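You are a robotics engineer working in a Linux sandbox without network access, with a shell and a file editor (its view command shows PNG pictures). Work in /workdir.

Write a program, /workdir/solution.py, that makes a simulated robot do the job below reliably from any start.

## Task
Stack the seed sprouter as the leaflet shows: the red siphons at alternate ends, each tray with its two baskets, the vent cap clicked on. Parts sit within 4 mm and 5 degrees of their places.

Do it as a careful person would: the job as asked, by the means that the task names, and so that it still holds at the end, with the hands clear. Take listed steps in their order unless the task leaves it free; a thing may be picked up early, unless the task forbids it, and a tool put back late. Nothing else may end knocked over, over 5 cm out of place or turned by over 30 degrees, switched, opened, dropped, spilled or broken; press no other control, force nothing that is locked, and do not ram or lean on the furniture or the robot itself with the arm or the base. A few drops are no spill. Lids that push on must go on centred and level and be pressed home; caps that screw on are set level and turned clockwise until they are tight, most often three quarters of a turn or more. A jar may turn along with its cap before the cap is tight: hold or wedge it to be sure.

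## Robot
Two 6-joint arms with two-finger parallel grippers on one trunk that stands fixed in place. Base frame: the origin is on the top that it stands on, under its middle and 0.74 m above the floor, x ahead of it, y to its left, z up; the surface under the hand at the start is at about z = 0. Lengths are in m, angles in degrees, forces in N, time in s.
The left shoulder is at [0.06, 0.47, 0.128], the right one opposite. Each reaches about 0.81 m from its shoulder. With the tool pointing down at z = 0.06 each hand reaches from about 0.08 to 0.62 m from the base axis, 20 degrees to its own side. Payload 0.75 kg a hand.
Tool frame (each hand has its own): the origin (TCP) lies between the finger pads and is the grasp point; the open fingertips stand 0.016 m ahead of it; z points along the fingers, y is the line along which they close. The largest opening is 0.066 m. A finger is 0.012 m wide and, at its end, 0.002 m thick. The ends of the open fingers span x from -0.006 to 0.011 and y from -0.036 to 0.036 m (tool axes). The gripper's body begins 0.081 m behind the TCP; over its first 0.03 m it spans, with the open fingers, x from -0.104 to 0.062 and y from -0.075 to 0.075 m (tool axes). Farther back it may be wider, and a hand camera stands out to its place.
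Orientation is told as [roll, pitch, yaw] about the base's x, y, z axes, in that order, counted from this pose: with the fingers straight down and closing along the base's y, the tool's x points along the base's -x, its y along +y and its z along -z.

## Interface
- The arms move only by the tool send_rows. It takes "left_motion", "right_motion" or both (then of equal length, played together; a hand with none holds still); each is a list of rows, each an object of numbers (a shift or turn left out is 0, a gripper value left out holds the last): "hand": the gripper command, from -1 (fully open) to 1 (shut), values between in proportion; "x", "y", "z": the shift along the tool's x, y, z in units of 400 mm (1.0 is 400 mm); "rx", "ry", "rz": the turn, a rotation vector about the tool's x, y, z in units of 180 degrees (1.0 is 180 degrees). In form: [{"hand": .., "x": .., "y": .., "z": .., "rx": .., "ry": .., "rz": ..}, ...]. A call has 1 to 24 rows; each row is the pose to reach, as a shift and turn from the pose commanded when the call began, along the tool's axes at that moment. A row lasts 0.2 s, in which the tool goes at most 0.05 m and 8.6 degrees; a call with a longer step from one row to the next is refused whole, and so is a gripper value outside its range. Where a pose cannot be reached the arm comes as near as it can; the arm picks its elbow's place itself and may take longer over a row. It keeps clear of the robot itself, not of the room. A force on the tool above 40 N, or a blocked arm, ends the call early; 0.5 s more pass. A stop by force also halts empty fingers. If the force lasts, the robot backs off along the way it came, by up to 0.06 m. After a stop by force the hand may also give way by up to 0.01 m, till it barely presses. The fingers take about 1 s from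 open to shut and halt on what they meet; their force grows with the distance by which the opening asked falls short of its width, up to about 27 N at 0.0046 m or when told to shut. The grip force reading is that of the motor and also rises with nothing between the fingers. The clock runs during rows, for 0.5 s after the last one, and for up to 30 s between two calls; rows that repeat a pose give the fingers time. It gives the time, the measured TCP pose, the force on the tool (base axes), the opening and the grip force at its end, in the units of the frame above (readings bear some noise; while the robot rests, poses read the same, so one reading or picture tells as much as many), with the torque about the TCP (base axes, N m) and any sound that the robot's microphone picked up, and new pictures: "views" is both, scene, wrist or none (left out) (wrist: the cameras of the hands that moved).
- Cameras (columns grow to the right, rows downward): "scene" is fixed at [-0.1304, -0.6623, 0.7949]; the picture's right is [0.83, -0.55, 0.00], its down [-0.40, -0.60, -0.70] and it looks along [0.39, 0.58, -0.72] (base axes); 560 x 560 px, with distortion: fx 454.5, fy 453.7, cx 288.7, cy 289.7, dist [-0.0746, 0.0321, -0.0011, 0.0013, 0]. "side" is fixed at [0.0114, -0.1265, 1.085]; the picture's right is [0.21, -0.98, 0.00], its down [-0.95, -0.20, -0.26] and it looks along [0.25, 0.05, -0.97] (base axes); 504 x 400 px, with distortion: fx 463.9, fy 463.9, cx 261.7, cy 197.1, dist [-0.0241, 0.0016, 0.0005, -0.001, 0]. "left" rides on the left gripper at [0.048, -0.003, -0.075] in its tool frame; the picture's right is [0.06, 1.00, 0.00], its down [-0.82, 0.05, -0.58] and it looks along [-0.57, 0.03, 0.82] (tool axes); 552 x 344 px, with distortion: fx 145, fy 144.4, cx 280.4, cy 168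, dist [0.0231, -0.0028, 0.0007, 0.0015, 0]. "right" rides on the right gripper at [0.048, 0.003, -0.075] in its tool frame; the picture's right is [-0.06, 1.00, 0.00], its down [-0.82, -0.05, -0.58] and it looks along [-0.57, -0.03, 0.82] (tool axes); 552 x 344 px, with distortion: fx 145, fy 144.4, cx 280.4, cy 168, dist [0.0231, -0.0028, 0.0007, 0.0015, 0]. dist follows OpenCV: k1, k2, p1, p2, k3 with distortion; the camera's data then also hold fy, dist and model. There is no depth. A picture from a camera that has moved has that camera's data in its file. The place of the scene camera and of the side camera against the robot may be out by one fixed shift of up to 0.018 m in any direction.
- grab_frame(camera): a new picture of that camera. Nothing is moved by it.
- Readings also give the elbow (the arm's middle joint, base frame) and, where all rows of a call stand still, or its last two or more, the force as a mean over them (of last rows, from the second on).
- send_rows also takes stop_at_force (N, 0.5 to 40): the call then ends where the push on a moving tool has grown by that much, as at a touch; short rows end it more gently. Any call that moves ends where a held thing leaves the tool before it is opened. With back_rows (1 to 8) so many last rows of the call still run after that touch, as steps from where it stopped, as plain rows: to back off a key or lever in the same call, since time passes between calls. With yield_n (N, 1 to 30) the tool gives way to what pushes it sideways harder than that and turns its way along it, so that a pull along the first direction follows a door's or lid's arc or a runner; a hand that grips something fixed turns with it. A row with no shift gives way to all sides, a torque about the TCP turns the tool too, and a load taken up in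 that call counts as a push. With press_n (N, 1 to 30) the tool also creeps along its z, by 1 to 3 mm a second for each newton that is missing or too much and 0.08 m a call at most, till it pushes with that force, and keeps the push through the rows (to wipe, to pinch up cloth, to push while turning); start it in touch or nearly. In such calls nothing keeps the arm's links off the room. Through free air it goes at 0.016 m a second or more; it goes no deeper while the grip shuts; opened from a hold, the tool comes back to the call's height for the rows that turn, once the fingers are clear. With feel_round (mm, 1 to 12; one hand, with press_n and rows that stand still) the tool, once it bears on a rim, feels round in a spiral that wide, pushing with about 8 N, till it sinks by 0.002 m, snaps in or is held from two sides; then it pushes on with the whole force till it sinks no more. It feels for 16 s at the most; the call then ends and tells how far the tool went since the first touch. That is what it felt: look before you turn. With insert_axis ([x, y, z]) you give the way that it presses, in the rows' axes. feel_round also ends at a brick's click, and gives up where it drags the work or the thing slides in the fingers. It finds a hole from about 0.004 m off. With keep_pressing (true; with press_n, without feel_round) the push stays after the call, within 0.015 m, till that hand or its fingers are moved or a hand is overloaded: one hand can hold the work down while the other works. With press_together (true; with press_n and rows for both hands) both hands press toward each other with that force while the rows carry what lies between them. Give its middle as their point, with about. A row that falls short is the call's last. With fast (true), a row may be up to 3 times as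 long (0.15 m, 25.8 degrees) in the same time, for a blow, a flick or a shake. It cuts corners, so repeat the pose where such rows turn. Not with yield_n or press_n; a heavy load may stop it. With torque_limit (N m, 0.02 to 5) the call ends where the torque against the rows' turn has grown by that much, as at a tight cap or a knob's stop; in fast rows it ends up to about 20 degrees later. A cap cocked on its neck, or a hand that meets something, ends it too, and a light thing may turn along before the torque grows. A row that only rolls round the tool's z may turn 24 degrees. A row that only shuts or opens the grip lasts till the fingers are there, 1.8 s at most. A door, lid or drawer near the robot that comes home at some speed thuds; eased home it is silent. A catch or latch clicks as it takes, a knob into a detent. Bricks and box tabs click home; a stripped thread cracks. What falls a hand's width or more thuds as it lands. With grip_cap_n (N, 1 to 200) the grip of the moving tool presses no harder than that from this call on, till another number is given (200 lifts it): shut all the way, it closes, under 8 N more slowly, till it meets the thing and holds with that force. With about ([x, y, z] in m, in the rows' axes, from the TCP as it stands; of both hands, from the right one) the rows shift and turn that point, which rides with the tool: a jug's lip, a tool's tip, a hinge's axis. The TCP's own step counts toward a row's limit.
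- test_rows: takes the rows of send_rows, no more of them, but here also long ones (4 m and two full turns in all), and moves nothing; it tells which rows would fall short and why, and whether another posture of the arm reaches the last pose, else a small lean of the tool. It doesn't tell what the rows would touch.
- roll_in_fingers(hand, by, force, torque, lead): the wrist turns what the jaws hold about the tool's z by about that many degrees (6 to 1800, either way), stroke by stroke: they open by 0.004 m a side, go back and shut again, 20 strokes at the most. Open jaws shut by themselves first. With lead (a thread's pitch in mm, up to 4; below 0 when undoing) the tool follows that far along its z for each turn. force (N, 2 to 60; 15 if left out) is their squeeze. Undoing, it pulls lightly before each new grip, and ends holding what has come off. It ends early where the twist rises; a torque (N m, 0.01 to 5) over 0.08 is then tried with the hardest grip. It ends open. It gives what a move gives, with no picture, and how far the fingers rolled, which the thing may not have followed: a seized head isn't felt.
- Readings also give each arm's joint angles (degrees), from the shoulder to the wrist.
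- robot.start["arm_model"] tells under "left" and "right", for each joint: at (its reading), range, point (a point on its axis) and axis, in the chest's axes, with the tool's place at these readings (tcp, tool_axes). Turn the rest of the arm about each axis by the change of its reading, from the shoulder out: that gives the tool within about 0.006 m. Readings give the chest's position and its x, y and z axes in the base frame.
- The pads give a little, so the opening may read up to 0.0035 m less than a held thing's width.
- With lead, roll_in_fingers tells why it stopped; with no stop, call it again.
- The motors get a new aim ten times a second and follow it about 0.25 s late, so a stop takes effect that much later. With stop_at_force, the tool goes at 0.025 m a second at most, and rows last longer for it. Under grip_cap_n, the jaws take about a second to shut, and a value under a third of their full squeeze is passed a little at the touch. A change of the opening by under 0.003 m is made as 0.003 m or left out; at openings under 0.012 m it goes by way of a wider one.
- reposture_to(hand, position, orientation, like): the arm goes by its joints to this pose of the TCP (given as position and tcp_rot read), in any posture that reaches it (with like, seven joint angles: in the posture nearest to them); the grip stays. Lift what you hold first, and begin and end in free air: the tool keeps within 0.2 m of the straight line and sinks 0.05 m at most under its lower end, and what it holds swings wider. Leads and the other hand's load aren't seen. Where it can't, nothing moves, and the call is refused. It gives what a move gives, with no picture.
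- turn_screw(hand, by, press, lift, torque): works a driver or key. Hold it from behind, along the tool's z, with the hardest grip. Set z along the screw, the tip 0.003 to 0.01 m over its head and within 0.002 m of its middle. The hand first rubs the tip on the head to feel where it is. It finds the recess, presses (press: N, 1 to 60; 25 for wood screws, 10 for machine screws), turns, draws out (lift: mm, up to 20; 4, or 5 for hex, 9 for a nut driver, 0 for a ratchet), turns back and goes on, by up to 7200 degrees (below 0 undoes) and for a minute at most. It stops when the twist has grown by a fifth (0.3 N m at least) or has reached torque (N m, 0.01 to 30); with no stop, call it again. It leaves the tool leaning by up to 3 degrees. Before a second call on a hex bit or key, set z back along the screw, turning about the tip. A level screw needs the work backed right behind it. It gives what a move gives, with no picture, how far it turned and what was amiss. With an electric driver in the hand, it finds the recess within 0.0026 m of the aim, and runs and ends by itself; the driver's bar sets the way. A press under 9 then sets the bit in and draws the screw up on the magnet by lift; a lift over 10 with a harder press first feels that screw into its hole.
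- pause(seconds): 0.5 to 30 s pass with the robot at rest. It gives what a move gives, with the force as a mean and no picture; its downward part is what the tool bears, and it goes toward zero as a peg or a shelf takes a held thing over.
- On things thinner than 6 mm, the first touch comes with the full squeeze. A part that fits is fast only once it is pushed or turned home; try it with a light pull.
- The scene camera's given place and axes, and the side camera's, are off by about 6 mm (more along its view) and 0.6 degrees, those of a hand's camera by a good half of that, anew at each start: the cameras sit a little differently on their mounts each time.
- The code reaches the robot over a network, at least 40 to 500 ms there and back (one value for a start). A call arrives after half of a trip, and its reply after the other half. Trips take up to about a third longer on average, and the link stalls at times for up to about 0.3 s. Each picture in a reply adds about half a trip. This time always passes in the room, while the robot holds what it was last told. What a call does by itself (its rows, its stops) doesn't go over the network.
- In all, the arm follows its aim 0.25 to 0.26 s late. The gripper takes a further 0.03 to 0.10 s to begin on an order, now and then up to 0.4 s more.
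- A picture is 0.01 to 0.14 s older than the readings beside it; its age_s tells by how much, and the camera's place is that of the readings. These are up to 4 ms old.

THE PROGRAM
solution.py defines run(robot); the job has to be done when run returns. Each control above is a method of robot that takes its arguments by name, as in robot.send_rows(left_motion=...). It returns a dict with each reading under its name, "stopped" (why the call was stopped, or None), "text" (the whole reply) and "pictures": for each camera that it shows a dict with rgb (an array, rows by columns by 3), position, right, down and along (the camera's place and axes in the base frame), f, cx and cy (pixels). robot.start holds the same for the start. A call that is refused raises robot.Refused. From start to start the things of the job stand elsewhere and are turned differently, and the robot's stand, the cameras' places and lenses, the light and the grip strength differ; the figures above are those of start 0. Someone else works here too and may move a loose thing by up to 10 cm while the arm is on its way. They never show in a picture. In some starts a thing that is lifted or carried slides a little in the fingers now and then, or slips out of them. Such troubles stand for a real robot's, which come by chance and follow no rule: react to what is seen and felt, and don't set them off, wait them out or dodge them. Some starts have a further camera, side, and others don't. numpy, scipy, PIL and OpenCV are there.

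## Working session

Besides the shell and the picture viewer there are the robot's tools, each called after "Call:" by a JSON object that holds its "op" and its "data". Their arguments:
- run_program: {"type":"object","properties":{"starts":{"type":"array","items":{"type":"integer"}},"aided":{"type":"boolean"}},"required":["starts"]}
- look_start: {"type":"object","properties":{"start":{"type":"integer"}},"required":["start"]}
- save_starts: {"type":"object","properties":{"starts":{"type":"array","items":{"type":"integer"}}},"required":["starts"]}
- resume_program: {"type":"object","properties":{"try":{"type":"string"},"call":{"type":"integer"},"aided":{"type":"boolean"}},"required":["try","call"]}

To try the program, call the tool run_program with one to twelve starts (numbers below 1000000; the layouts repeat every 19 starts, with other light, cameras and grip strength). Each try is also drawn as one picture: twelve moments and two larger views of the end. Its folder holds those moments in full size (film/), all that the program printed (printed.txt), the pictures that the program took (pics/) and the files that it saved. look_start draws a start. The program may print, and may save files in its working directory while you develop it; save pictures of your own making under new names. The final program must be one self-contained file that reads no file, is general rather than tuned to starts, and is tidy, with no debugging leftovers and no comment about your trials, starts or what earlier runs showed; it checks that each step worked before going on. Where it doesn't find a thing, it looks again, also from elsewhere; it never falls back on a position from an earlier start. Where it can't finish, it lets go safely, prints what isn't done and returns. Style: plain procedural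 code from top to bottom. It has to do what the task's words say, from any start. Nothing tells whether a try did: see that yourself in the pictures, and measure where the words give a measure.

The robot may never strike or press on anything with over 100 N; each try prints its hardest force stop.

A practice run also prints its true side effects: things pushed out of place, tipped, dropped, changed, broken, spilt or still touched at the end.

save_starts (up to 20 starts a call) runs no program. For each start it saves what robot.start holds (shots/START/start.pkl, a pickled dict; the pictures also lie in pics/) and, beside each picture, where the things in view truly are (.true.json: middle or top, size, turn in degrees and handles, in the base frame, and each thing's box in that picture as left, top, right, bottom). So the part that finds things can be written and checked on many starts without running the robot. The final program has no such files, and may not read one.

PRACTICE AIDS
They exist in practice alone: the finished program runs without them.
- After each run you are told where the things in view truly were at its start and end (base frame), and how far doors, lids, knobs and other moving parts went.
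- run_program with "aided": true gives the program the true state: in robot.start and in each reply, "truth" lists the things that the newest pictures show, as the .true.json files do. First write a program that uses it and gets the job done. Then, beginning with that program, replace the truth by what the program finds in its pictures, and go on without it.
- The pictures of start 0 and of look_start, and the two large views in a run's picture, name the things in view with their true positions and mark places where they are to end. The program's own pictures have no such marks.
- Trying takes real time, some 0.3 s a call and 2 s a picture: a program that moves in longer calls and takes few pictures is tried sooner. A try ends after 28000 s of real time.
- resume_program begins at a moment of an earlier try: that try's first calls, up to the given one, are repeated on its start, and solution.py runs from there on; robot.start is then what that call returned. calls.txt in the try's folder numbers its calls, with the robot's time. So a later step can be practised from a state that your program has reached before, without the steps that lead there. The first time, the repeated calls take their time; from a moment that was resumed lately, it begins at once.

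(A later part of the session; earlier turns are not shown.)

```bash
cd /workdir && cat src/p8*.py; cat build.sh dev1.py devq.py rp.py u4.py u5.py u6.py
```

```text
# ---------------------------------------------------------------- taking and setting down

# How far a thing is over its seat when it first meets the part that takes it.
MOUTH = {"tray": 6 * MM, "lid": 6 * MM, "basket": 37 * MM, "siphon": 18 * MM, "cap": 19 * MM}
# Where a round thing is tried when it is caught at the mouth: ahead and to the left of the hand, in mm.
NUDGES = ((2, 0), (-2, 0), (0, 1.5), (0, -1.5), (0, 0))


def confirm(robot, arm, thing):
    """Looks whether a thing is still where it is thought to be."""
    before = thing["T"]
    loosen_node(thing, spread(1.5, 0, 0, 1.5))
    view = look(robot, arm)
    if is_gone(thing):
        lose(thing)
        if discover(view, thing["sort"]):
            track(view)
        raise Trouble(f"the {thing['sort']} is not where it was")
    if before[:3, 0] @ thing["T"][:3, 0] < 0:
        raise Trouble(f"the {thing['sort']} lies the other way round")


def is_holding(arm):
    return -4 * MM < arm["width"] - arm["plan"]["thickness"] < 2 * MM


def rise(robot, arm):
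    glide(robot, arm, raised(tool_pose(arm), HOVER), 15 * MM)


def pick(robot, plan):
    arm, thing, grip = plan["arm"], plan["thing"], plan["grip"]
    depth = depth_of(thing, thing["base"])
    arm["plan"] = plan
    thing["tried"].append(plan["key"])
    set_grip(robot, arm, plan["opening"])
    travel(robot, arm, reach(arm, hover(arm, thing["T"] @ grip)))
    confirm(robot, arm, thing)
    glide(robot, arm, raised(thing["T"] @ grip, depth))
    confirm(robot, arm, thing)
    settle(robot, arm, raised(thing["T"] @ grip, depth), 2.5)
    glide(robot, arm, thing["T"] @ grip)
    settle(robot, arm, thing["T"] @ grip, 1.5)
    set_grip(robot, arm, 0)
    if not is_holding(arm):
        raise Trouble(f"the fingers did not close on the {thing['sort']}")
    # While it still stands, its height tells how far it is from the camera.
    loosen_node(thing, spread(1.2, 0.1, 0.4, 1.5))
    reset_node(thing, predict(look(robot, arm), thing)[0], spread(0.4, 0.3, 0.3, 0.4))
    thing["hand"], arm["held"] = arm, thing
    rise(robot, arm)
    thing.update(base=TABLE, inside=None)
    loosen_grip(arm, 0.3, 0.5)
    look(robot, arm)
    if not is_holding(arm):
        raise Trouble(f"the {thing['sort']} has slipped")


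def target(plan, lift):
    """The tool pose at which the held thing is by lift over its seat."""
    seat = plan["base"]["T"] @ plan["seat"] @ pose(plan["nudge"])
    return raised(seat @ inv(in_hand(plan["arm"])), lift)


def misfit(plan):
    """The pose of a thing in the frame of its seat."""
    return inv(plan["base"]["T"] @ plan["seat"]) @ world_pose(plan["thing"])


def is_seated(plan):
    T, kind = misfit(plan), plan["thing"]["kind"]
    corners = plan["thing"]["body"]["corners"] * (1, 1, 0)
    high = apply(T, corners)[:, 2].max()
    return high < (3.5 if kind in TIERS else 5.5) * MM and norm(T[:2, 3]) < 4 * MM


def lower(robot, plan, mouth):
    """Brings the held thing to the mouth of its seat, and down in short steps while it follows."""
    arm, is_cap = plan["arm"], plan["thing"]["kind"] == "cap" and plan["base"] is not TABLE
    glide(robot, arm, target(plan, mouth + 6 * MM))
    look(robot, arm)
    settle(robot, arm, swung(arm, target(plan, mouth - 1 * MM), 7 * MM))
    lift = max(mouth - 7 * MM, -4 * MM) if mouth > 10 * MM else -4 * MM
    dip(robot, arm, target(plan, lift))
    if is_cap and misfit(plan)[2, 3] < lift + 3.5 * MM:
        glide(robot, arm, swung(arm, target(plan, 0), 5 * MM), 5 * MM)
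        dip(robot, arm, target(plan, -3 * MM))
        press_home(robot, arm)
    while not is_cap and lift > -3 * MM and misfit(plan)[2, 3] < lift + 3.5 * MM:
        lift = max(lift - 8 * MM, -3 * MM)
        glide(robot, arm, target(plan, lift), 5 * MM, learn=False)
    look(robot, arm)


def insert(robot, plan):
    """Lowers the held thing until it is home. If it is caught, it is tried a little to one side."""
    arm, thing = plan["arm"], plan["thing"]
    mouth = MOUTH[thing["kind"]]
    for ahead, left in NUDGES:
        arm["snapped"] = False
        lower(robot, plan, mouth)
        if arm["snapped"] if thing["kind"] == "cap" else is_seated(plan):
            return
        lean = misfit(plan)[:3, 2] * (1, 1, 0)
        if thing["kind"] in ROUND or norm(lean) < 1.5 * DEG:
            heading = yaw_of(inv(in_hand(arm))) + np.pi
            plan["nudge"] = apply(upright(0, 0, 0, heading), np.array([ahead, left, 0]) * MM)
        else:
            plan["nudge"] += lean / norm(lean) * 1.2 * MM
        glide(robot, arm, raised(tool_pose(arm), mouth + 10 * MM - misfit(plan)[2, 3]))
        loosen_grip(arm, 0.5, 2)
        loosen_stack(1, 0.6)
        look(robot, arm)
    raise Trouble(f"the {thing['sort']} does not go home")


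def confirm_stack(robot, arm, base):
    for doubt in (0.7, 5):
        loosen_stack(doubt, doubt / 2)
        look(robot, arm)
        if not is_gone(base):
            return
    if base["kind"] == "dish":
        lose(base)
    raise Trouble("the stack is not where it was")


def inspect(robot, plan):
    """Looks whether a thing that was let go is in its seat. A tier then stands level on the one below."""
    thing, base = plan["thing"], plan["base"]
    thing["placed"] = True
    loosen_stack(1, 0.6)
    look(robot, plan["arm"])
    if not in_sight(thing):
        loosen_node(thing, spread(3, 3, 3, 3))
        look(robot, plan["arm"])
    thing["placed"] = thing["kind"] == "cap" or is_seated(plan) and not is_gone(thing)
    if thing["placed"] and thing["kind"] in TIERS:
        jacobian = np.zeros((6, len(FILTER["cov"])))
        jacobian[:, thing["at"]] = np.eye(6)
        jacobian[:, base["at"]] = -adjoint(inv(thing["T"]) @ base["T"])
        narrow_filter(jacobian, spread(0.8, 0.2, 0.1, 0.6), -twist(misfit(plan)))
        for covered in [other for other in THINGS if other["inside"] is base]:
            forget(covered)


def place(robot, plan):
    arm, thing, base = plan["arm"], plan["thing"], plan["base"]
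    aside = pose(-X * 30 * MM * (thing["kind"] in TIERS and base is not TABLE))
    travel(robot, arm, reach(arm, hover(arm, target(plan, 0) @ aside)))
    thing["inside"] = base if is_inside(thing, base) else None
    if base is TABLE:
        look(robot, arm)
        lower(robot, plan, 0)
    else:
        confirm_stack(robot, arm, base)
        insert(robot, plan)
    let_go(robot, plan)
    rise(robot, arm)
    arm["plan"] = None
    if base is not TABLE:
        inspect(robot, plan)


def let_go(robot, plan):
    arm, thing, base = plan["arm"], plan["thing"], plan["base"]
    T = world_pose(thing)
    if base is TABLE:
        reset_node(thing, upright(*T[:2, 3], 0, yaw_of(T)), spread(2, 0.05, 0.02, 2))
    else:
        reset_node(thing, T, spread(1.2, 1.5, 1.2, 1.2))
    thing.update(hand=None, base=base, tried=[])
    arm["held"] = None
    set_grip(robot, arm, plan["thickness"] + 12 * MM)


def park(robot, plan):
    """Sets the held thing down on a free spot."""
    arm, thing = plan["arm"], plan["thing"]
    for spot in free_spots(thing):
        cost, turn = best_turn(arm, thing, spot, TABLE, inv(in_hand(arm)), plan["opening"])
        spot = spot @ upright(0, 0, 0, turn)
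        if cost < 3 and way_to(arm, reach(arm, hover(arm, spot @ inv(in_hand(arm))))):
            place(robot, dict(plan, base=TABLE, seat=spot, nudge=np.zeros(3)))
            return
    raise Trouble(f"there is no room for the {thing['sort']}")


def recover(robot):
    """After a trouble: lifts the hand clear, and sets down what it still holds."""
    for arm in ARMS.values():
        plan = arm["plan"]
        if plan is None:
            continue
        take_readings(arm, robot.pause(seconds=1))
        if arm["held"] and not is_holding(arm):
            lose(arm["held"])
            arm["held"] = None
        if not arm["held"]:
            set_grip(robot, arm, plan["opening"])
        if clearance(arm, arm["q"], carried_points(arm)) < 15 * MM:
            rise(robot, arm)
        if arm["held"]:
            find_dish(robot)
            park(robot, plan)
        arm["plan"] = None


# ---------------------------------------------------------------- the job

def find_dish(robot):
    if tiers():
        return
    search(robot, "dish", 1)
    if not of_sort("dish"):
        raise Trouble("the dish is not to be seen")
    dish = of_sort("dish")[0]
    dish["placed"] = True
    if dish["T"][1, 0] > 0:
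        turn_about(dish)


def clear_the_way(robot):
    """Moves those parts aside that would be hard to get at once the stack has grown."""
    for sort in SORTS:
        for step, thing in assign(sort, 0):
            plan = choose(thing, step)
            if plan and plan["base"] is TABLE:
                try:
                    recover(robot)
                    pick(robot, plan)
                    place(robot, plan)
                except (Trouble, robot.Refused) as trouble:
                    print(f"{trouble}; going on")


def do_step(robot, step):
    sort = STEPS[step][0]
    recover(robot)
    search(robot, sort, 1)
    if not loose(sort):
        raise Trouble(f"no {sort} is to be seen")
    astray = [thing for thing in loose(sort) if thing["base"] is not TABLE]
    thing = astray[0] if astray else assign(sort, step)[0][1]
    plan = choose(thing, step)
    if plan is None:
        lose(thing)
        raise Trouble(f"there is no way to the {sort}")
    pick(robot, plan)
    place(robot, plan)
    return thing["placed"]


def stack_up(robot):
    """Gives the steps that are not done."""
    for step in range(len(STEPS)):
        for _ in range(10):
            try:
                if do_step(robot, step):
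                    break
            except (Trouble, robot.Refused) as trouble:
                print(f"{trouble}; trying again")
        else:
            return STEPS[step:]
    return []


def run(robot):
    for name in ("left", "right"):
        ARMS[name] = make_arm(robot.start, name)
    left_over = STEPS
    try:
        survey(robot)
        find_dish(robot)
        for sort in SORTS:
            search(robot, sort, SORTS[sort][1] - (sort == "dish"))
        clear_the_way(robot)
        left_over = stack_up(robot)
    except (Trouble, robot.Refused) as trouble:
        print(trouble)
    for _ in range(3):
        try:
            recover(robot)
            for arm in ARMS.values():
                rest(robot, arm)
            break
        except (Trouble, robot.Refused) as trouble:
            print(trouble)
    print("Not stacked: " + ", ".join(sort for sort, _ in left_over) if left_over else "The sprouter is stacked.")
#!/bin/bash
cd /workdir; cat src/p*.py devlib.py "$@" > solution.py; python -m pyflakes solution.py 2>/dev/null; python -c "import ast;ast.parse(open('solution.py').read())"

import traceback
ROB=[None]
NAMES={'sprouter dish':'dish','sprouter tray':'tray','sprouter lid':'lid','green seed basket':'green basket','orange seed basket':'orange basket','purple seed basket':'purple basket','siphon cap':'siphon','vent cap':'vent cap','sprouter leaflet':'leaflet'}
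def f6(t): return '[%5.1f %5.1f %5.1f |%5.1f %5.1f %5.1f]'%tuple(np.r_[t[:3]*1e3,t[3:]/DEG])
def wrapf(name,after=None,before=None):
    f=globals()[name]
    def w(*a,**k):
        if before: before(*a,**k)
        r=f(*a,**k)
        if after: after(r,*a,**k)
        return r
    globals()[name]=w
def print(*a):
    dprint('PRINT',ROB[0].n,*a); builtins.print(*a)
CUR={}; REC=[]
def rel():
    return 'rel'+f6(twist(misfit(CUR['place']))) if 'place' in CUR else ''
def sup(t): return '-' if not t or not t.get('fit') else '%.2f/%.2f'%(t['fit']['support'],t['fit']['share'])
def trt(th):
    T=world_pose(th); c=[t for t in ROB[0].last.get('truth',[]) if NAMES.get(t['name'])==th['sort']]
    return min(c,key=lambda t:norm(np.array(t['centre'])-apply(T,th['body']['middle']))) if c else None
def tr(th):
    t=trt(th)
    return 'TRUE %s yaw %s tilt %s z %s'%(t['centre'][:2],t['yaw'],t['tilt'],t['foot_top_z']) if t else ''
def overlay(view,sc=2):
    im=cv2.resize(view['lens']['rgb'][...,::-1],None,fx=sc,fy=sc,interpolation=cv2.INTER_CUBIC)
    for t in THINGS:
        if not t['shape'] or t['hand'] not in (None,view['arm']): continue
        T=predict(view,t)[0]
        if T[2,3]<0.02 or norm(T[:3,3])>0.45: continue
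        uv=visible_outline(view,t,T,neighbours(view,t))[0]
        for u in uv:
            x,y=np.round((u+0.5)*sc-0.5).astype(int); im[y,x]=(255,0,0) if t['hand'] else (0,255,255) if t['channel']!='pale' else (0,0,255)
        if len(uv) and t.get('fit'): cv2.putText(im,'%.2f'%t['fit']['support'],tuple((uv.mean(0)*sc).astype(int).tolist()),0,0.4,(255,0,255))
    cv2.putText(im,str(ROB[0].n),(5,15),0,0.5,(0,255,0))
    return im[:280*sc]
def b_look(robot,arm): CUR['held0']=arm['held']['T'].copy() if arm['held'] else None; CUR['slid']=False
def a_look(r,robot,arm):
    cv2.imwrite('ov_%03d.jpg'%robot.n,overlay(r),[cv2.IMWRITE_JPEG_QUALITY,92])
    th=CUR.get('thing')
    if th is None: dprint('   look',robot.n); return
    base=CUR['place']['base'] if 'place' in CUR else None
    dprint('   look',robot.n,'thing',sup(th),'base',sup(base),rel(),('SLID' if CUR['slid'] else 'd')+f6(twist(inv(CUR['held0'])@arm['held']['T'])) if arm['held'] else '',tr(th))
    REC.append(dict(n=robot.n,sort=th['sort'],held=bool(arm['held']),sup=th['fit'] and th['fit']['support'],bsup=base and base.get('fit') and base['fit']['support'],rel=twist(misfit(CUR['place'])) if base else None,true=trt(th),btrue=trt(base) if base and base is not TABLE else None,slid=CUR['slid'],T=world_pose(th),B=base and base['T'],seat=base and CUR['place']['seat']))
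wrapf('look',a_look,b_look)
def a_slide(r,view,held): CUR['slid']=np.trace(FILTER['cov'][held['at'],held['at']][:3,:3])>(3.2*MM)**2
wrapf('allow_for_slide',a_slide)
def b_pick(robot,plan):
    CUR.clear(); CUR.update(thing=plan['thing'],plan=plan); dprint('PICK',plan['thing']['sort'],plan['thing']['T'][:3,3].round(3).tolist(),plan['arm']['name'],plan['key'][1],round(plan['key'][2]/DEG),'cost %.1f'%plan['cost'],'call',robot.n,'t',robot.t)
wrapf('pick',None,b_pick)
def b_place(robot,plan): CUR['place']=plan; dprint('  PLACE on',plan['base']['kind'],'call',robot.n)
wrapf('place',lambda r,robot,plan:dprint('  DONE',plan['thing']['sort'],plan['thing']['placed']),b_place)
wrapf('lower',None,lambda robot,plan,m:dprint('  LOWER nudge',plan['nudge']*1e3))
def b_settle(robot,arm,T,*a): CUR['n']=robot.n; CUR['m']=miss(arm,arm['q'],T)
wrapf('settle',lambda r,robot,arm,T,*a:robot.n>CUR['n'] and dprint('   settle',robot.n-CUR['n'],f6(CUR['m']),'->',f6(miss(arm,arm['q'],T))),b_settle)
wrapf('dip',lambda r,robot,arm,T,*a,**k:dprint('   dip',robot.n,rel(),'lag %.1f'%(-miss(arm,arm['q'],T)[2]*1e3),'F',robot.last.get(arm['name']+'_force')))
wrapf('glide',lambda r,robot,arm,T,*a,**k:k.get('learn') is False and dprint('   step',robot.n,rel(),'lag %.1f'%(-miss(arm,arm['q'],T)[2]*1e3),'F',robot.last.get(arm['name']+'_force')))
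wrapf('press_home',lambda r,robot,arm:dprint('   pressed',robot.n,arm['snapped'],rel(),[(x[2].get(arm['name']+'_force'),x[2].get('heard')) for x in LOG[CUR['n']:]]),lambda robot,arm:CUR.update(n=robot.n))
wrapf('set_grip',lambda r,robot,arm,w:w==0 and dprint('   grip %.1f'%(arm['width']*1e3)))
wrapf('survey',lambda r,robot:dprint('SURVEY',[(t['sort'] or t['kind'],t['seen'],t['missed']) for t in THINGS]))
wrapf('discover',lambda r,view,sort,*a:r and ROB[0].n>42 and dprint('   FOUND',sort,[t['T'][:3,3].round(3).tolist() for t in r]))
wrapf('detour',lambda r,*a:dprint('   detour',r and len(r)))
_run=run
def run(robot):
    robot=ROB[0]=Rec(robot)
    try: _run(robot)
    except Exception: dprint('CRASH',traceback.format_exc())
    dprint('END t',robot.t,'calls',robot.n,'cpu',time.process_time())
    save_log(); pickle.dump(REC,open('rec.pkl','wb'))
import pickle, cv2, numpy as np, importlib, sys
def load_src(*extra):
    import glob
    src=''.join(open(f).read() for f in sorted(glob.glob('/workdir/src/p*.py')))
    g={}; exec(compile(src,'/workdir/tmp/all.py','exec'),g); open('/workdir/tmp/all.py','w').write(src); return g
def tile(ims,cols,out='tmp/a.png'):
    H=max(i.shape[0] for i in ims);W=max(i.shape[1] for i in ims)
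    ims=[cv2.copyMakeBorder(i,0,H-i.shape[0],0,W-i.shape[1],0) for i in ims]
    while len(ims)%cols: ims.append(ims[0]*0)
    cv2.imwrite(out,np.vstack([np.hstack(ims[i:i+cols]) for i in range(0,len(ims),cols)]))
np.set_printoptions(precision=2,suppress=True,linewidth=220)
import lib0
NAMES={'sprouter dish':'dish','sprouter tray':'tray','sprouter lid':'lid','green seed basket':'green basket','orange seed basket':'orange basket','purple seed basket':'purple basket','siphon cap':'siphon','vent cap':'vent cap','sprouter leaflet':'leaflet'}
def truth_of(s):
    out={}
    for k in (s%19,s%19+19):
        for t in lib0.truth(k):
            if not any(o['name']==t['name'] and np.hypot(*np.subtract(o['centre'],t['centre'])[:2])<0.01 for o in out.values()): out[(t['name'],tuple(t['centre']))]=t
    return [(NAMES[t['name']],t['centre'][0],t['centre'][1],np.radians(t['yaw'])) for t in out.values()]
def overlay(g,view,things=None,sc=2,crop=(0,0,552,260),labels=None):
    im=cv2.resize(view['lens']['rgb'][...,::-1],None,fx=sc,fy=sc,interpolation=cv2.INTER_CUBIC)
    cs,_=cv2.findContours((view['free']>0.5).astype(np.uint8),cv2.RETR_LIST,cv2.CHAIN_APPROX_NONE)
    cv2.drawContours(im,[c*sc for c in cs],-1,(255,120,0),1)
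    for i,t in enumerate(things if things is not None else g['THINGS']):
        T=g['predict'](view,t)[0]
        uv=g['visible_outline'](view,t,T,g['neighbours'](view,t))[0] if T[2,3]>0.02 else []
        for u in uv:
            x,y=np.round((u+0.5)*sc-0.5).astype(int); im[y,x]=(0,255,255) if t['channel']!='pale' else (0,0,255)
        if labels and len(uv) and labels.get(id(t)): cv2.putText(im,labels[id(t)],tuple((uv.mean(0)*sc).astype(int).tolist()),0,0.4,(255,0,255))
    return im[crop[1]*sc:crop[3]*sc,crop[0]*sc:crop[2]*sc]
def load_snap(g,run,name):
    S=pickle.load(open(f'/workdir/tmp/snap/{run}/{name}.pkl','rb'))
    g['THINGS'][:]=S['THINGS']; g['FILTER'].update(S['FILTER']); g['ARMS'].update(S['ARMS']); g['TABLE']=S['TABLE']
    for t in g['THINGS']:
        t['shape']=g['SHAPES'].get(t['kind']); t['body']=g['BODIES'][t['kind']]
    return S['CUR']
_L={}
def log_of(run):
    if run not in _L: _L[run]=pickle.load(open(f'/workdir/runs/{run}/log.pkl','rb'))
    return _L[run]
def view_of(g,run,n):
    r=log_of(run)[n][2]; (name,p),=r['pictures'].items(); arm=g['ARMS'][name]
    k=n
    while name+'_position' not in log_of(run)[k][2]: k-=1
    g['take_readings'](arm,log_of(run)[k][2])
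    return g['make_view'](arm,p)
def f6(t): return '[%5.1f %5.1f %5.1f |%5.1f %5.1f %5.1f]'%tuple(np.r_[t[:3]*1e3,np.degrees(t[3:6])])
# deterministic replay of a logged run with the same solution; snapshots the state before each look and pick
import sys,pickle,os,cv2
sol,run=sys.argv[1:3]; last=int(sys.argv[3]) if len(sys.argv)>3 else 10**9
L=pickle.load(open(f'runs/{run}/log.pkl','rb')); src=open(sol).read()
os.makedirs(f'tmp/snap/{run}',exist_ok=True); os.chdir(f'tmp/snap/{run}')
g={'__name__':'s'}; exec(compile(src,'/workdir/'+sol,'exec'),g)
class Fake:
    class Refused(Exception): pass
    start=L[0][2]; n=0
    def __getattr__(s,name):
        def call(**kw):
            s.n+=1
            if s.n>=len(L) or s.n>last: os._exit(0)
            if L[s.n][0]!=name: print('DIVERGED',s.n,name,L[s.n][0]); os._exit(0)
            return L[s.n][2]
        return call
F=Fake()
def snap(tag):
    for t in g['THINGS']: t['fit']=None if tag=='pick' else t.get('fit')
    pickle.dump({k:g[k] for k in ('THINGS','FILTER','ARMS','TABLE','CUR')},open(f'{tag}_{F.n+(tag=="look"):03d}.pkl','wb'))
g['wrapf']('pick',None,lambda robot,plan:(g['CUR'].update(next=plan),snap('pick')))
g['wrapf']('look',None,lambda *a:snap('look'))
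g['run'](F)
from devq import *
g=load_src(); globals().update({k:g[k] for k in ('MM','DEG','inv','norm','apply','pixels','predict')})
ims=[]; run=sys.argv[1]
for n in map(int,sys.argv[2].split(',')):
    C=load_snap(g,run,'look_%03d'%n); v=view_of(g,run,n); th=C['thing']
    f=g['fit_outlines'](v,[th])[0][0]
    print(n,th['sort'],f6(f['shift']),'edge %.2f'%f['shift'][6],'sup %.2f'%f['support'],'n',len(f['goal']))
    sc=4; im=cv2.resize(v['lens']['rgb'][...,::-1],None,fx=sc,fy=sc,interpolation=cv2.INTER_CUBIC); im=(255*(im/255.)**0.7).astype(np.uint8)
    T=f['T']@g['pose'](f['shift'][:3],f['shift'][3:6])
    uv=g['visible_outline'](v,th,T,f['others'])[0]
    for u in uv: cv2.circle(im,tuple(np.round((u+0.5)*sc-0.5).astype(int).tolist()),1,(0,0,255),-1)
    c=np.round((uv.max(0)+uv.min(0))/2*sc).astype(int); y=max(c[1]-330,0)
    im=im[y:y+660,c[0]-280:c[0]+280].copy(); cv2.putText(im,str(n),(4,14),0,0.5,(0,255,0)); ims.append(im)
tile(ims,3)
from devq import *
import glob
for f in sorted(sum((glob.glob(f'runs/{p}*/rec.pkl') for p in sys.argv[1:]),[])):
    for r in pickle.load(open(f,'rb')):
        if r['held'] or not r['true'] or not r['btrue'] or r['rel'] is None: continue
        B=r['B']; a=np.arctan2(B[1,0],B[0,0]); yt=np.radians(r['btrue']['yaw']); yt+=np.pi*np.round((a-yt)/np.pi)
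        d=np.subtract(r['true']['centre'],r['btrue']['centre'])[:2]*1e3; c,s=np.cos(yt),np.sin(yt)
        est=(np.linalg.inv(B)@r['T'])[:3,3]*1e3
        print(f[5:-8],r['n'],'%-14s'%r['sort'],'true %6.1f %5.1f %5.1f tilt %d'%(c*d[0]+s*d[1],-s*d[0]+c*d[1],(r['true']['foot_top_z'][0]-r['btrue']['foot_top_z'][0])*1e3,r['true']['tilt']),'est %6.1f %5.1f %5.1f'%tuple(est),f6(r['rel']),'sup %s'%(r['sup'] and round(r['sup'],2)))
# prints the episodes with more than one lowering, compactly
import sys,glob,re
for f in sorted(sum((glob.glob(f'runs/{p}*/dbg.txt') for p in sys.argv[2:]),[])):
    for ep in re.split(r'\n(?=PICK)',open(f).read())[1:]:
        head=ep.split('\n')[0]
        if ep.count('LOWER')>1 and not re.search(sys.argv[1],head):
            print(f[5:-8],head)
            for l in ep[ep.index('PLACE'):].split('\n')[1:]:
                if 'settle' in l: l='   settle '+l.split()[1]+l[l.index('->'):]
                l=re.sub(r' d\[.*?\]','',l); l=re.sub(r' +',' ',l).replace('thing ','').replace('base ','')
                if not l.startswith(' step') or float(re.search(r'lag (\S+)',l)[1])>2.5: print(l[:170])
```

```bash
cd /workdir && cat u7.py; echo ------; cat u8.py; echo -----; cat t6.py; echo ----; cat t8.py; echo; cat devlib.py; ls runs | tail -12; ls tmp/snap; df -h . | tail -1
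```

```text
# collects edge points of lids, baskets, caps and siphons whose height is known
from devq import *
import glob
g=load_src(); globals().update({k:g[k] for k in ('MM','DEG','inv','norm','apply','pixels','predict','sample','pose')})
D=[]
for run in sys.argv[2:]:
  for f in sorted(glob.glob(f'tmp/snap/{run}/look_*.pkl')):
    n=int(f[-7:-4]); C=load_snap(g,run,'look_%03d'%n); v=view_of(g,run,n); g['track'](v)
    for t in g['THINGS']:
        fit=t.get('fit')
        if t['kind'] not in ('lid','basket','cap','siphon') or not fit or fit['support']<0.35 or fit['share']<0.5 or t['hand']: continue
        W=t['T']; z=0
        if t['base'] is not g['TABLE']:
            if t['kind']!='lid': continue
            z=0.170
        T=predict(v,t)[0]
        if norm(T[:3,3])>0.26: continue
        flat=g['upright'](W[0,3],W[1,3],z,g['yaw_of'](W)); T0=T@inv(W)@flat
        uv,across,motion,share=g['visible_outline'](v,t,T,fit['others'])
        off,st=g['nearest_edges'](v,t['channel'],uv,across,np.full(len(uv),2.5))
        e=(uv+across*off[:,None])[st>3]; L=v['lens']
        K=np.array([[L['f'],0,L['cx']],[0,L['fy'],L['cy']],[0,0,1]])
        if len(e)<20: continue
        e=cv2.undistortPointsIter(e[:,None].astype(np.float64),K,np.array(L['dist'],float),None,None,(3,30,1e-9))[:,0]*145
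        D.append(dict(kind=t['kind'],sort=t['sort'],T=T0,e=e,z=z,run=run,n=n))
pickle.dump(D,open(sys.argv[1],'wb'))
------
from devq import *
from scipy.optimize import least_squares
from scipy.sparse import lil_matrix
g=load_src(); globals().update({k:g[k] for k in ('MM','DEG','inv','norm','apply','pose','ring','disc')})
D=pickle.load(open('tmp/e1.pkl','rb'))+pickle.load(open('tmp/e2.pkl','rb'))
def sd(P,T,e):
    c=apply(T,P); c=c[c[:,2]>0.01]; c=c[:,:2]/c[:,2:]*145; h=c[cv2.convexHull(c.astype(np.float32),returnPoints=False)[:,0]]
    d=np.roll(h,-1,0)-h; n=np.c_[d[:,1],-d[:,0]]/(norm(d,axis=1)[:,None]+1e-12)
    return (e@n.T-(n*h).sum(1)).max(1)
M={'basket':([55.5,83,7,14.5,54,82,6,5,49,76,3.5,0.5,6.5,21,30],lambda p:[np.vstack([ring(*p[:4]),ring(*p[4:8]),ring(*p[8:12])])]),
   'lid':([178,93,7,8,5,168,84],lambda p:[np.vstack([ring(*p[:4]),ring(*p[:3],p[4]),ring(p[5],p[6],3,0)])]),
   'cap':([32,31,20.5],lambda p:[np.vstack([disc(p[0],0),disc(p[1],p[2])])]),
   'siphon':([19,19,24.5,13.5,29],lambda p:[np.vstack([disc(p[0],0),disc(p[1],p[2]),disc(p[3],p[4])])])}
kind=sys.argv[1]; p0,mk=M[kind]; V=[d for d in D if d['kind']==kind]; 
if len(V)>70: V=V[::len(V)//70+1]
k=len(p0); sig=np.array([3e-3,3e-3,0.6e-3,0.2*DEG,0.2*DEG,3*DEG,0.3])
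def res(x):
    P=mk(x[:k]); out=[(x[:k]-p0)/3]
    for d,y in zip(V,x[k:].reshape(-1,7)):
        s=y*sig; r=(np.min([sd(Q,d['T']@pose(s[:3],s[3:6]),d['e']) for Q in P],0)-s[6])/0.4
        out+= [np.sign(r)*np.sqrt(2*np.log1p(r*r/2))*np.sqrt(min(1,30/len(r))),y]
    return np.concatenate(out)
N=k+sum(len(d['e'])+7 for d in V); S=lil_matrix((N,k+7*len(V))); S[:,:k]=1; i=k
for j,d in enumerate(V): S[i:i+len(d['e'])+7,k+7*j:k+7*j+7]=1; i+=len(d['e'])+7
x0=np.r_[p0,np.zeros(7*len(V))]
r=least_squares(res,x0,jac_sparsity=S,max_nfev=60,x_scale='jac',jac='3-point'); print(kind,len(V),r.x[:k],'cost',r.cost)
Y=r.x[k:].reshape(-1,7)*sig
for key in sorted({(d['sort'],d['z']) for d in V}):
    m=np.array([(d['sort'],d['z'])==key for d in V]); print('  ',key,m.sum(),'z %.2f edge %.2f'%(Y[m,2].mean()*1e3,Y[m,6].mean()))
-----
from devq import *
import time,os
DEG=np.pi/180
run=os.environ.get('R','009')
def report(g,TR):
    out=[]; used=set(); P=[];Q=[]
    for t in g['THINGS']:
        c=[(np.hypot(x-t['T'][0,3],y-t['T'][1,3]),i) for i,(n,x,y,yaw) in enumerate(TR) if n==(t['sort'] or 'leaflet')]
        d,i=min(c) if c else (9,0); e=g['wrap'](g['yaw_of'](t['T'])-TR[i][3])/DEG
        if t['kind'] in ('siphon','cap'): e=0
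        elif t['kind']!='tray': e=(e+90)%180-90
        if d>0.025 or abs(e)>4: out.append(f"\n   FALSE {t['sort']} {t['T'][:2,3]} d={d:.3f} yaw {e:.1f} seen {t['seen']} missed {t['missed']} votes {t['stub_votes']:.2f}")
        else:
            used.add(i); out.append(f"{(t['sort'] or 'LEAF')[:3]}:{t['seen']}/{t['missed']}"+('v%.1f'%t['stub_votes'] if t['kind']=='tray' else ''))
            if t['sort']: P.append(t['T'][:2,3]); Q.append(TR[i][1:3])
    P=np.array(P);Q=np.array(Q); A=np.array([[[1,0,-q[1]],[0,1,q[0]]] for q in Q]).reshape(-1,3); e=(P-Q).ravel(); x=np.linalg.lstsq(A,e,rcond=None)[0]; e=(e-A@x)*1e3
    return 'gauge %s max %.1f '%(x*[1e3,1e3,57.3],abs(e).max())+' '.join(sorted(out,key=lambda o:o[0]=='\n'))+(' MISSING '+str([TR[i][:3] for i in range(len(TR)) if i not in used]) if len(used)<len(TR) else '')
if __name__=='__main__':
  for s in map(int,sys.argv[1:]):
    g=load_src(); exec(os.environ.get('X',''),g); L=pickle.load(open(f'runs/{run}_start{s}/log.pkl','rb')); t0=time.time()
    for n in ('left','right'): g['ARMS'][n]=g['make_arm'](L[0][2],n)
    TR=truth_of(s); ims=[]
    views=[g['make_view'](g['ARMS'][k['camera']],r['pictures'][k['camera']]) for n,k,r in L if n=='grab_frame']
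    S=g['SORTS']
    g['study'](views,[k for k in S if S[k][2]!='pale'])
    if os.environ.get('V'): print(s,'pass1',report(g,TR))
    g['FILTER']['cov']*=2
    sc=g['find_leaflet'](views)
    g['study'](views,list(S))
    print(s,'t %.1f'%(time.time()-t0),'leaf %.2f'%sc,report(g,TR),flush=True)
    if s==int(sys.argv[-1]):
      for v in views:
        g['open_view'](v); g['track'](v); ims.append(overlay(g,v,[t for t in g['THINGS'] if t['shape']],labels={id(t):'%.2f'%t['fit']['support'] for t in g['THINGS'] if t.get('fit')},sc=2,crop=(0,0,552,220)))
  tile(ims[:6],2); tile(ims[9:15],2,'tmp/b.png')
----
from devq import *
s=int(sys.argv[1]); sort=sys.argv[2]; import os
g=load_src(); L=pickle.load(open(f'runs/{os.environ.get("R","009")}_start{s}/log.pkl','rb'))
for n in ('left','right'): g['ARMS'][n]=g['make_arm'](L[0][2],n)
views=[g['make_view'](g['ARMS'][k['camera']],r['pictures'][k['camera']]) for n,k,r in L if n=='grab_frame']
S=g['SORTS']; g['study'](views,[k for k in S if S[k][2]!='pale']); g['FILTER']['cov']*=2; g['find_leaflet'](views); g['study'](views,list(S))
globals().update(g)
print([x for x in truth_of(s) if x[0]==sort])
for i,view in enumerate(views):
    open_view(view); track(view)
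    kind,_,channel,_=SORTS[sort]
    for T in candidates(view,sort,0):
        thing=new_thing(kind,T,sort,channel); thing.update(doubt=spread(3,0.05,0.02,3),inside=None)
        if any(overlap(thing,o) for o in THINGS): continue
        for fit in fit_outlines(view,[thing])[0]:
            rel=fit['T']@pose(fit['shift'][:3],fit['shift'][3:6])
            print(i,T[:2,3].round(3).tolist(),round(yaw_of(T)/DEG),'sup %.2f share %.2f'%(fit['support'],fit['share']),looks_right(view,thing,rel))



# ======== development only ========
import builtins, pickle, time
LOG = []
def dprint(*a):
    with open('dbg.txt', 'a') as f: builtins.print(*a, file=f)
np.set_printoptions(precision=2, suppress=True, linewidth=220)
class Rec:
    def __init__(s, robot):
        s._r = robot; s.start = robot.start; s.Refused = robot.Refused; s.n = 0; s.t = 0; s.truth = {}; s.last = robot.start
        LOG.append(('start', {}, robot.start))
    def __getattr__(s, name):
        def call(**kw):
            r = getattr(s._r, name)(**kw); s.n += 1; s.t = r.get('t', s.t); s.last = r
            LOG.append((name, kw, r))
            if r.get('stopped') or r.get('heard') or 'out of reach' in r['text']: dprint('   !! call', s.n, name, [l for l in r['text'].split('\n') if not l.startswith(('left_','right_','chest','t:','left j','right j'))])
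            return r
        return call
def save_log():
    pickle.dump(LOG, open('log.pkl', 'wb'))
011_start2
012_start17
012_start2
013_start17
013_start2
014_start0
014_start17
014_start5
015_start0
015_start1
015_start17
015_start5
014_start0
014_start17
014_start5
015_start0
015_start1
015_start17
015_start5
/dev/vda        252G  6.4G   75G   8% /
```

```bash
cd /workdir && export OMP_NUM_THREADS=1 && python u5.py 015 | cut -c1-150
```

```text
015_start0 67 tray           true    0.0   0.0  47.0 tilt 0 est    0.0  -0.6  46.2 [  0.0  -0.6  -0.8 |  1.1  -0.2   0.1] sup 1.0
015_start0 106 green basket   true  -56.0   0.0   9.0 tilt 0 est  -56.1  -0.0   6.4 [  0.4  -0.0  -2.6 | -1.5  -0.1   0.0] sup 1.0
015_start0 133 green basket   true    9.0  -0.0   9.0 tilt 0 est    9.4  -0.1   8.5 [ -2.4   0.1  -0.5 | -1.3   0.3   0.1] sup 0.88
015_start0 164 siphon         true   63.0   1.0   9.0 tilt 0 est   62.8   0.4   8.7 [  0.7  -0.4  -0.3 |  0.3  -0.1   0.1] sup 1.0
015_start0 195 tray           true    0.0   1.0  41.0 tilt 0 est   -1.3   0.6  40.7 [  1.3  -0.6  -0.3 |  0.0   0.4   0.0] sup 0.97
015_start0 221 orange basket  true  -55.0  -0.0   9.0 tilt 0 est  -54.9  -0.3   7.3 [  1.6  -0.3  -1.7 |  2.6  -0.6   0.2] sup 0.97
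015_start0 274 orange basket  true    7.0   0.0   9.0 tilt 0 est    7.0   0.9   9.7 [  0.0  -0.9   0.7 |  2.4  -0.3  -0.3] sup 0.89
015_start0 327 siphon         true   63.0  -1.0   9.0 tilt 0 est   64.1  -0.5   9.8 [  0.5  -0.6   0.8 |  0.4  -0.3   0.2] sup 0.9
015_start0 352 tray           true   -0.0   1.0  41.0 tilt 0 est   -2.1   0.2  41.6 [  2.1  -0.2   0.6 |  0.2   0.6   0.2] sup 1.0
015_start0 395 purple basket  true  -57.0   0.0   9.0 tilt 0 est  -57.3  -0.5   9.0 [  0.8   0.5  -0.0 | -3.1  -0.4   0.3] sup 0.96
015_start0 398 purple basket  true  -57.0   0.0   9.0 tilt 0 est  -57.4  -0.4   9.0 [  0.9   0.4  -0.0 | -3.1  -0.4   0.3] sup 0.01
015_start0 402 purple basket  true  -57.0   0.0   9.0 tilt 0 est  -57.3  -0.5   8.8 [  0.8   0.5  -0.2 | -3.1  -0.4   0.2] sup 0.93
015_start0 406 purple basket  true  -57.0   0.0   9.0 tilt 0 est  -57.6  -0.7   6.7 [  1.1   0.7  -2.3 | -2.1  -1.8   0.2] sup 0.7
015_start0 410 purple basket  true  -57.0   0.0   9.0 tilt 0 est  -57.9   0.1   9.7 [  1.4  -0.1   0.7 | -1.8  -2.3   0.1] sup 0.88
015_start0 414 purple basket  true  -57.0   0.0   9.0 tilt 0 est  -57.9   0.1   9.6 [  1.4  -0.1   0.6 | -1.8  -2.2   0.1] sup None
015_start0 449 purple basket  true    6.0  -1.0   9.0 tilt 0 est    6.1  -1.9   9.0 [  0.9   1.9   0.0 | -1.3  -0.0   0.2] sup 0.95
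015_start0 480 siphon         true   63.0  -1.0   9.0 tilt 0 est   62.9   0.1   8.8 [ -0.2   0.5  -0.2 |  1.2  -0.3  -0.6] sup 1.0
015_start0 525 lid            true   -1.0  -1.0  41.0 tilt 0 est   -2.1  -1.0  43.0 [ -2.1  -1.0   2.0 |  0.6  -0.5  -0.0] sup 0.99
015_start0 558 vent cap       true    0.0   0.0  10.0 tilt 0 est   -0.3   0.3   9.9 [  0.3  -0.3  -0.1 |  0.3  -0.6  -0.4] sup 1.0
015_start1 67 tray           true    0.1   1.0  47.0 tilt 0 est   -0.2   0.6  46.6 [ -0.2   0.6  -0.4 | -0.1   0.0  -0.1] sup 1.0
015_start1 94 green basket   true  -56.1  -1.1   9.0 tilt 0 est  -55.6  -0.5   7.8 [  0.9  -0.5  -1.2 | -1.2  -0.2   0.2] sup 1.0
015_start1 124 green basket   true    6.0  -0.3   9.0 tilt 0 est    5.9   0.3   6.7 [  1.1  -0.3  -2.3 |  2.9   0.3   0.2] sup 0.76
015_start1 147 siphon         true   63.1   0.7   9.0 tilt 0 est   63.0   0.6   8.4 [ -0.5   0.6  -0.6 |  0.3  -0.1   0.3] sup 1.0
015_start1 174 tray           true   -0.1  -1.0  41.0 tilt 0 est    0.6   0.2  40.2 [ -0.6  -0.2  -0.8 | -0.4   0.4   0.2] sup 0.94
015_start1 207 orange basket  true  -57.2  -1.0   9.0 tilt 0 est  -57.7  -0.7   7.4 [  1.2   0.7  -1.6 |  5.0   0.3   0.2] sup 1.0
015_start1 241 orange basket  true    5.9  -1.3   9.0 tilt 0 est    6.2   0.1   8.4 [  0.8  -0.1  -0.6 |  2.1  -0.2  -0.1] sup 0.81
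015_start1 275 siphon         true   64.1  -0.4   9.0 tilt 0 est   63.6  -0.4   9.6 [ -0.2   0.3   0.6 |  0.2  -0.3  -0.1] sup 1.0
015_start1 309 tray           true   -0.1  -1.0  41.0 tilt 0 est   -0.1  -1.0  41.3 [  0.1   1.0   0.3 |  0.1   0.3  -0.2] sup 1.0
015_start1 373 purple basket  true  -56.1  -0.1   9.0 tilt 0 est  -55.9   0.2   7.9 [  0.6   0.2  -1.1 | -1.6   0.2  -0.4] sup 1.0
015_start1 405 purple basket  true    6.0  -0.3   9.0 tilt 0 est    5.8   0.6   8.2 [  1.2  -0.6  -0.8 |  2.3  -0.2  -0.1] sup 0.85
015_start1 438 siphon         true   64.1   0.6   9.0 tilt 0 est   64.4   0.2   9.6 [ -0.9   0.0   0.6 |  0.2  -0.3   0.5] sup 1.0
015_start1 464 lid            true    0.1   1.0  41.0 tilt 0 est   -0.1  -0.4  43.2 [  0.1   0.4   2.2 | -0.2   0.3  -0.1] sup 0.74
015_start1 500 vent cap       true    0.0  -0.0  10.0 tilt 0 est    0.9  -1.4  10.2 [  1.1   1.2   0.2 | -0.2   0.3   0.0] sup 1.0
015_start17 62 tray           true   -1.0   0.1  47.0 tilt 0 est   -0.2   0.2  46.2 [ -0.2   0.2  -0.8 |  0.4   0.3  -0.2] sup 1.0
015_start17 92 green basket   true  -56.1   0.9   9.0 tilt 0 est  -56.3  -0.4   8.6 [  0.2  -0.4  -0.4 |  0.1   0.4  -0.5] sup 0.94
015_start17 120 green basket   true    8.0  -0.7   9.0 tilt 0 est    7.2   2.8  10.1 [ -0.2  -2.8   1.1 |  0.7   0.4   0.2] sup 0.83
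015_start17 153 siphon         true   63.2  -0.5   9.0 tilt 0 est   65.0   0.8   9.1 [  1.5   0.8   0.1 | -0.7  -0.6  -0.3] sup 1.0
015_start17 178 tray           true    0.1   1.0  41.0 tilt 0 est   -0.9   0.1  41.2 [  0.9  -0.1   0.2 |  0.1   0.3   0.1] sup 1.0
015_start17 213 orange basket  true  -57.3  -1.0   9.0 tilt 0 est  -57.4  -0.6   9.0 [  0.9   0.6   0.0 |  3.7  -0.7   0.3] sup 0.91
015_start17 247 orange basket  true    5.9  -1.5   9.0 tilt 0 est    6.4   0.3   7.4 [ -0.6   0.3  -1.6 | -3.7  -0.7  -0.0] sup 0.9
015_start17 275 siphon         true   63.2  -0.5   9.0 tilt 0 est   63.4  -0.3  10.2 [ -0.2   0.3   1.2 |  0.3  -1.2  -0.2] sup 1.0
015_start17 297 tray           true   -1.0   0.1  41.0 tilt 0 est   -1.3   0.2  41.8 [  1.3  -0.2   0.8 | -0.1   0.2  -0.1] sup 1.0
015_start17 328 purple basket  true  -57.1   1.0   9.0 tilt 0 est  -58.4  -0.1   7.8 [  1.9   0.1  -1.2 | -1.4  -0.1  -0.3] sup 0.83
015_start17 393 purple basket  true    6.9  -1.6   9.0 tilt 0 est    7.4  -2.1   9.3 [ -0.4   2.1   0.3 | -1.5   0.4   0.2] sup 0.94
015_start17 423 siphon         true   63.3   0.5   9.0 tilt 0 est   63.7   0.5   8.1 [ -0.5   0.0  -0.9 |  0.3  -0.2  -0.2] sup 0.95
015_start17 469 lid            true    0.0   0.0  41.0 tilt 0 est    0.8  -0.2  43.5 [  0.8  -0.2   2.5 |  0.6  -1.2   0.0] sup 0.96
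015_start17 494 lid            true    0.0   0.0  41.0 tilt 0 est    1.1  -0.6  43.7 [  1.1  -0.6   2.7 |  1.3   0.2  -0.1] sup 0.96
015_start17 517 lid            true    0.1   1.0  41.0 tilt 0 est    0.8  -0.8  43.6 [  0.8  -0.8   2.6 |  1.2   0.4  -0.0] sup 0.93
015_start17 551 lid            true    0.0   0.0  41.0 tilt 0 est   -0.3  -1.4  43.3 [ -0.3  -1.4   2.3 |  1.2   0.4   0.1] sup 0.97
015_start17 582 lid            true    1.0  -0.1  41.0 tilt 0 est   -0.8  -1.6  43.6 [ -0.8  -1.6   2.6 |  1.3   0.3   0.1] sup 0.96
015_start17 683 lid            true    1.1   0.9  41.0 tilt 0 est   -0.2  -1.5  43.0 [  0.2   1.5   2.0 | -1.0  -0.3   0.1] sup 1.0
015_start17 730 vent cap       true    0.0  -0.0  10.0 tilt 0 est    1.6  -1.4  10.3 [  2.1   0.1   0.3 |  0.9   0.6   0.6] sup 1.0
015_start5 63 tray           true   -1.0   0.0  47.0 tilt 0 est   -0.1   0.5  46.1 [ -0.1   0.5  -0.9 |  0.3   0.3  -0.0] sup 1.0
015_start5 96 green basket   true  -56.0   2.0   9.0 tilt 0 est  -56.2  -0.1   8.2 [ -0.3   0.1  -0.8 | -0.7   0.7   0.0] sup 0.94
015_start5 124 green basket   true    7.1   1.8   9.0 tilt 0 est    7.4   0.1   7.0 [ -0.4  -0.1  -2.0 | -1.3   0.4   0.7] sup 0.95
015_start5 170 siphon         true   63.0  -0.2   9.0 tilt 0 est   62.4  -0.2   7.9 [  1.0  -0.4  -1.1 | -0.7  -0.7  -0.3] sup 0.95
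015_start5 210 tray           true   -0.0  -1.0  41.0 tilt 0 est    1.2  -1.2  40.4 [ -1.2   1.2  -0.6 |  0.1   0.2   0.1] sup 1.0
015_start5 244 orange basket  true  -55.1  -1.1   9.0 tilt 0 est  -55.0   0.2   5.4 [ -1.5  -0.2  -3.6 | -0.9   0.2  -0.0] sup 1.0
015_start5 274 orange basket  true    6.0  -0.2   9.0 tilt 0 est    4.8   0.3   7.3 [ -2.2   0.3  -1.7 |  0.7   0.0  -0.4] sup 0.86
015_start5 310 siphon         true   64.0  -0.2   9.0 tilt 0 est   63.5   0.0   9.5 [  0.0   0.0   0.5 |  0.4  -0.2   0.2] sup 0.82
015_start5 334 tray           true    0.0  -0.0  41.0 tilt 0 est    0.7   0.1  41.5 [ -0.7  -0.1   0.5 |  0.5   0.8  -0.0] sup 1.0
015_start5 373 purple basket  true  -56.0   1.0   9.0 tilt 0 est  -56.7   1.4   8.4 [  0.2  -1.4  -0.6 |  1.9  -1.1   0.0] sup 0.82
015_start5 420 purple basket  true    9.0  -0.3   9.0 tilt 0 est    8.5  -0.7   9.3 [ -1.5   0.7   0.3 | -1.2  -1.0  -0.1] sup 1.0
015_start5 424 purple basket  true    9.0  -0.3   9.0 tilt 0 est    8.5  -0.7   9.4 [ -1.5   0.7   0.4 | -1.2  -0.9  -0.1] sup 0.19
015_start5 428 purple basket  true    9.0  -0.3   9.0 tilt 0 est    8.6  -0.7   9.6 [ -1.6   0.7   0.6 | -0.6  -0.5  -0.5] sup 0.81
015_start5 455 siphon         true   64.0  -0.1   9.0 tilt 0 est   64.9  -0.3   8.4 [ -1.5  -0.0  -0.6 |  0.0  -0.2   0.4] sup 0.87
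015_start5 561 lid            true    0.0   0.0  41.0 tilt 0 est   -1.1  -1.6  43.1 [ -1.1  -1.6   2.1 |  0.8  -0.3   0.0] sup 0.99
015_start5 591 vent cap       true    0.0   0.0  10.0 tilt 0 est   -0.4   0.9   9.3 [  0.4  -0.9  -0.7 |  0.7  -0.6   0.1] sup 1.0
```

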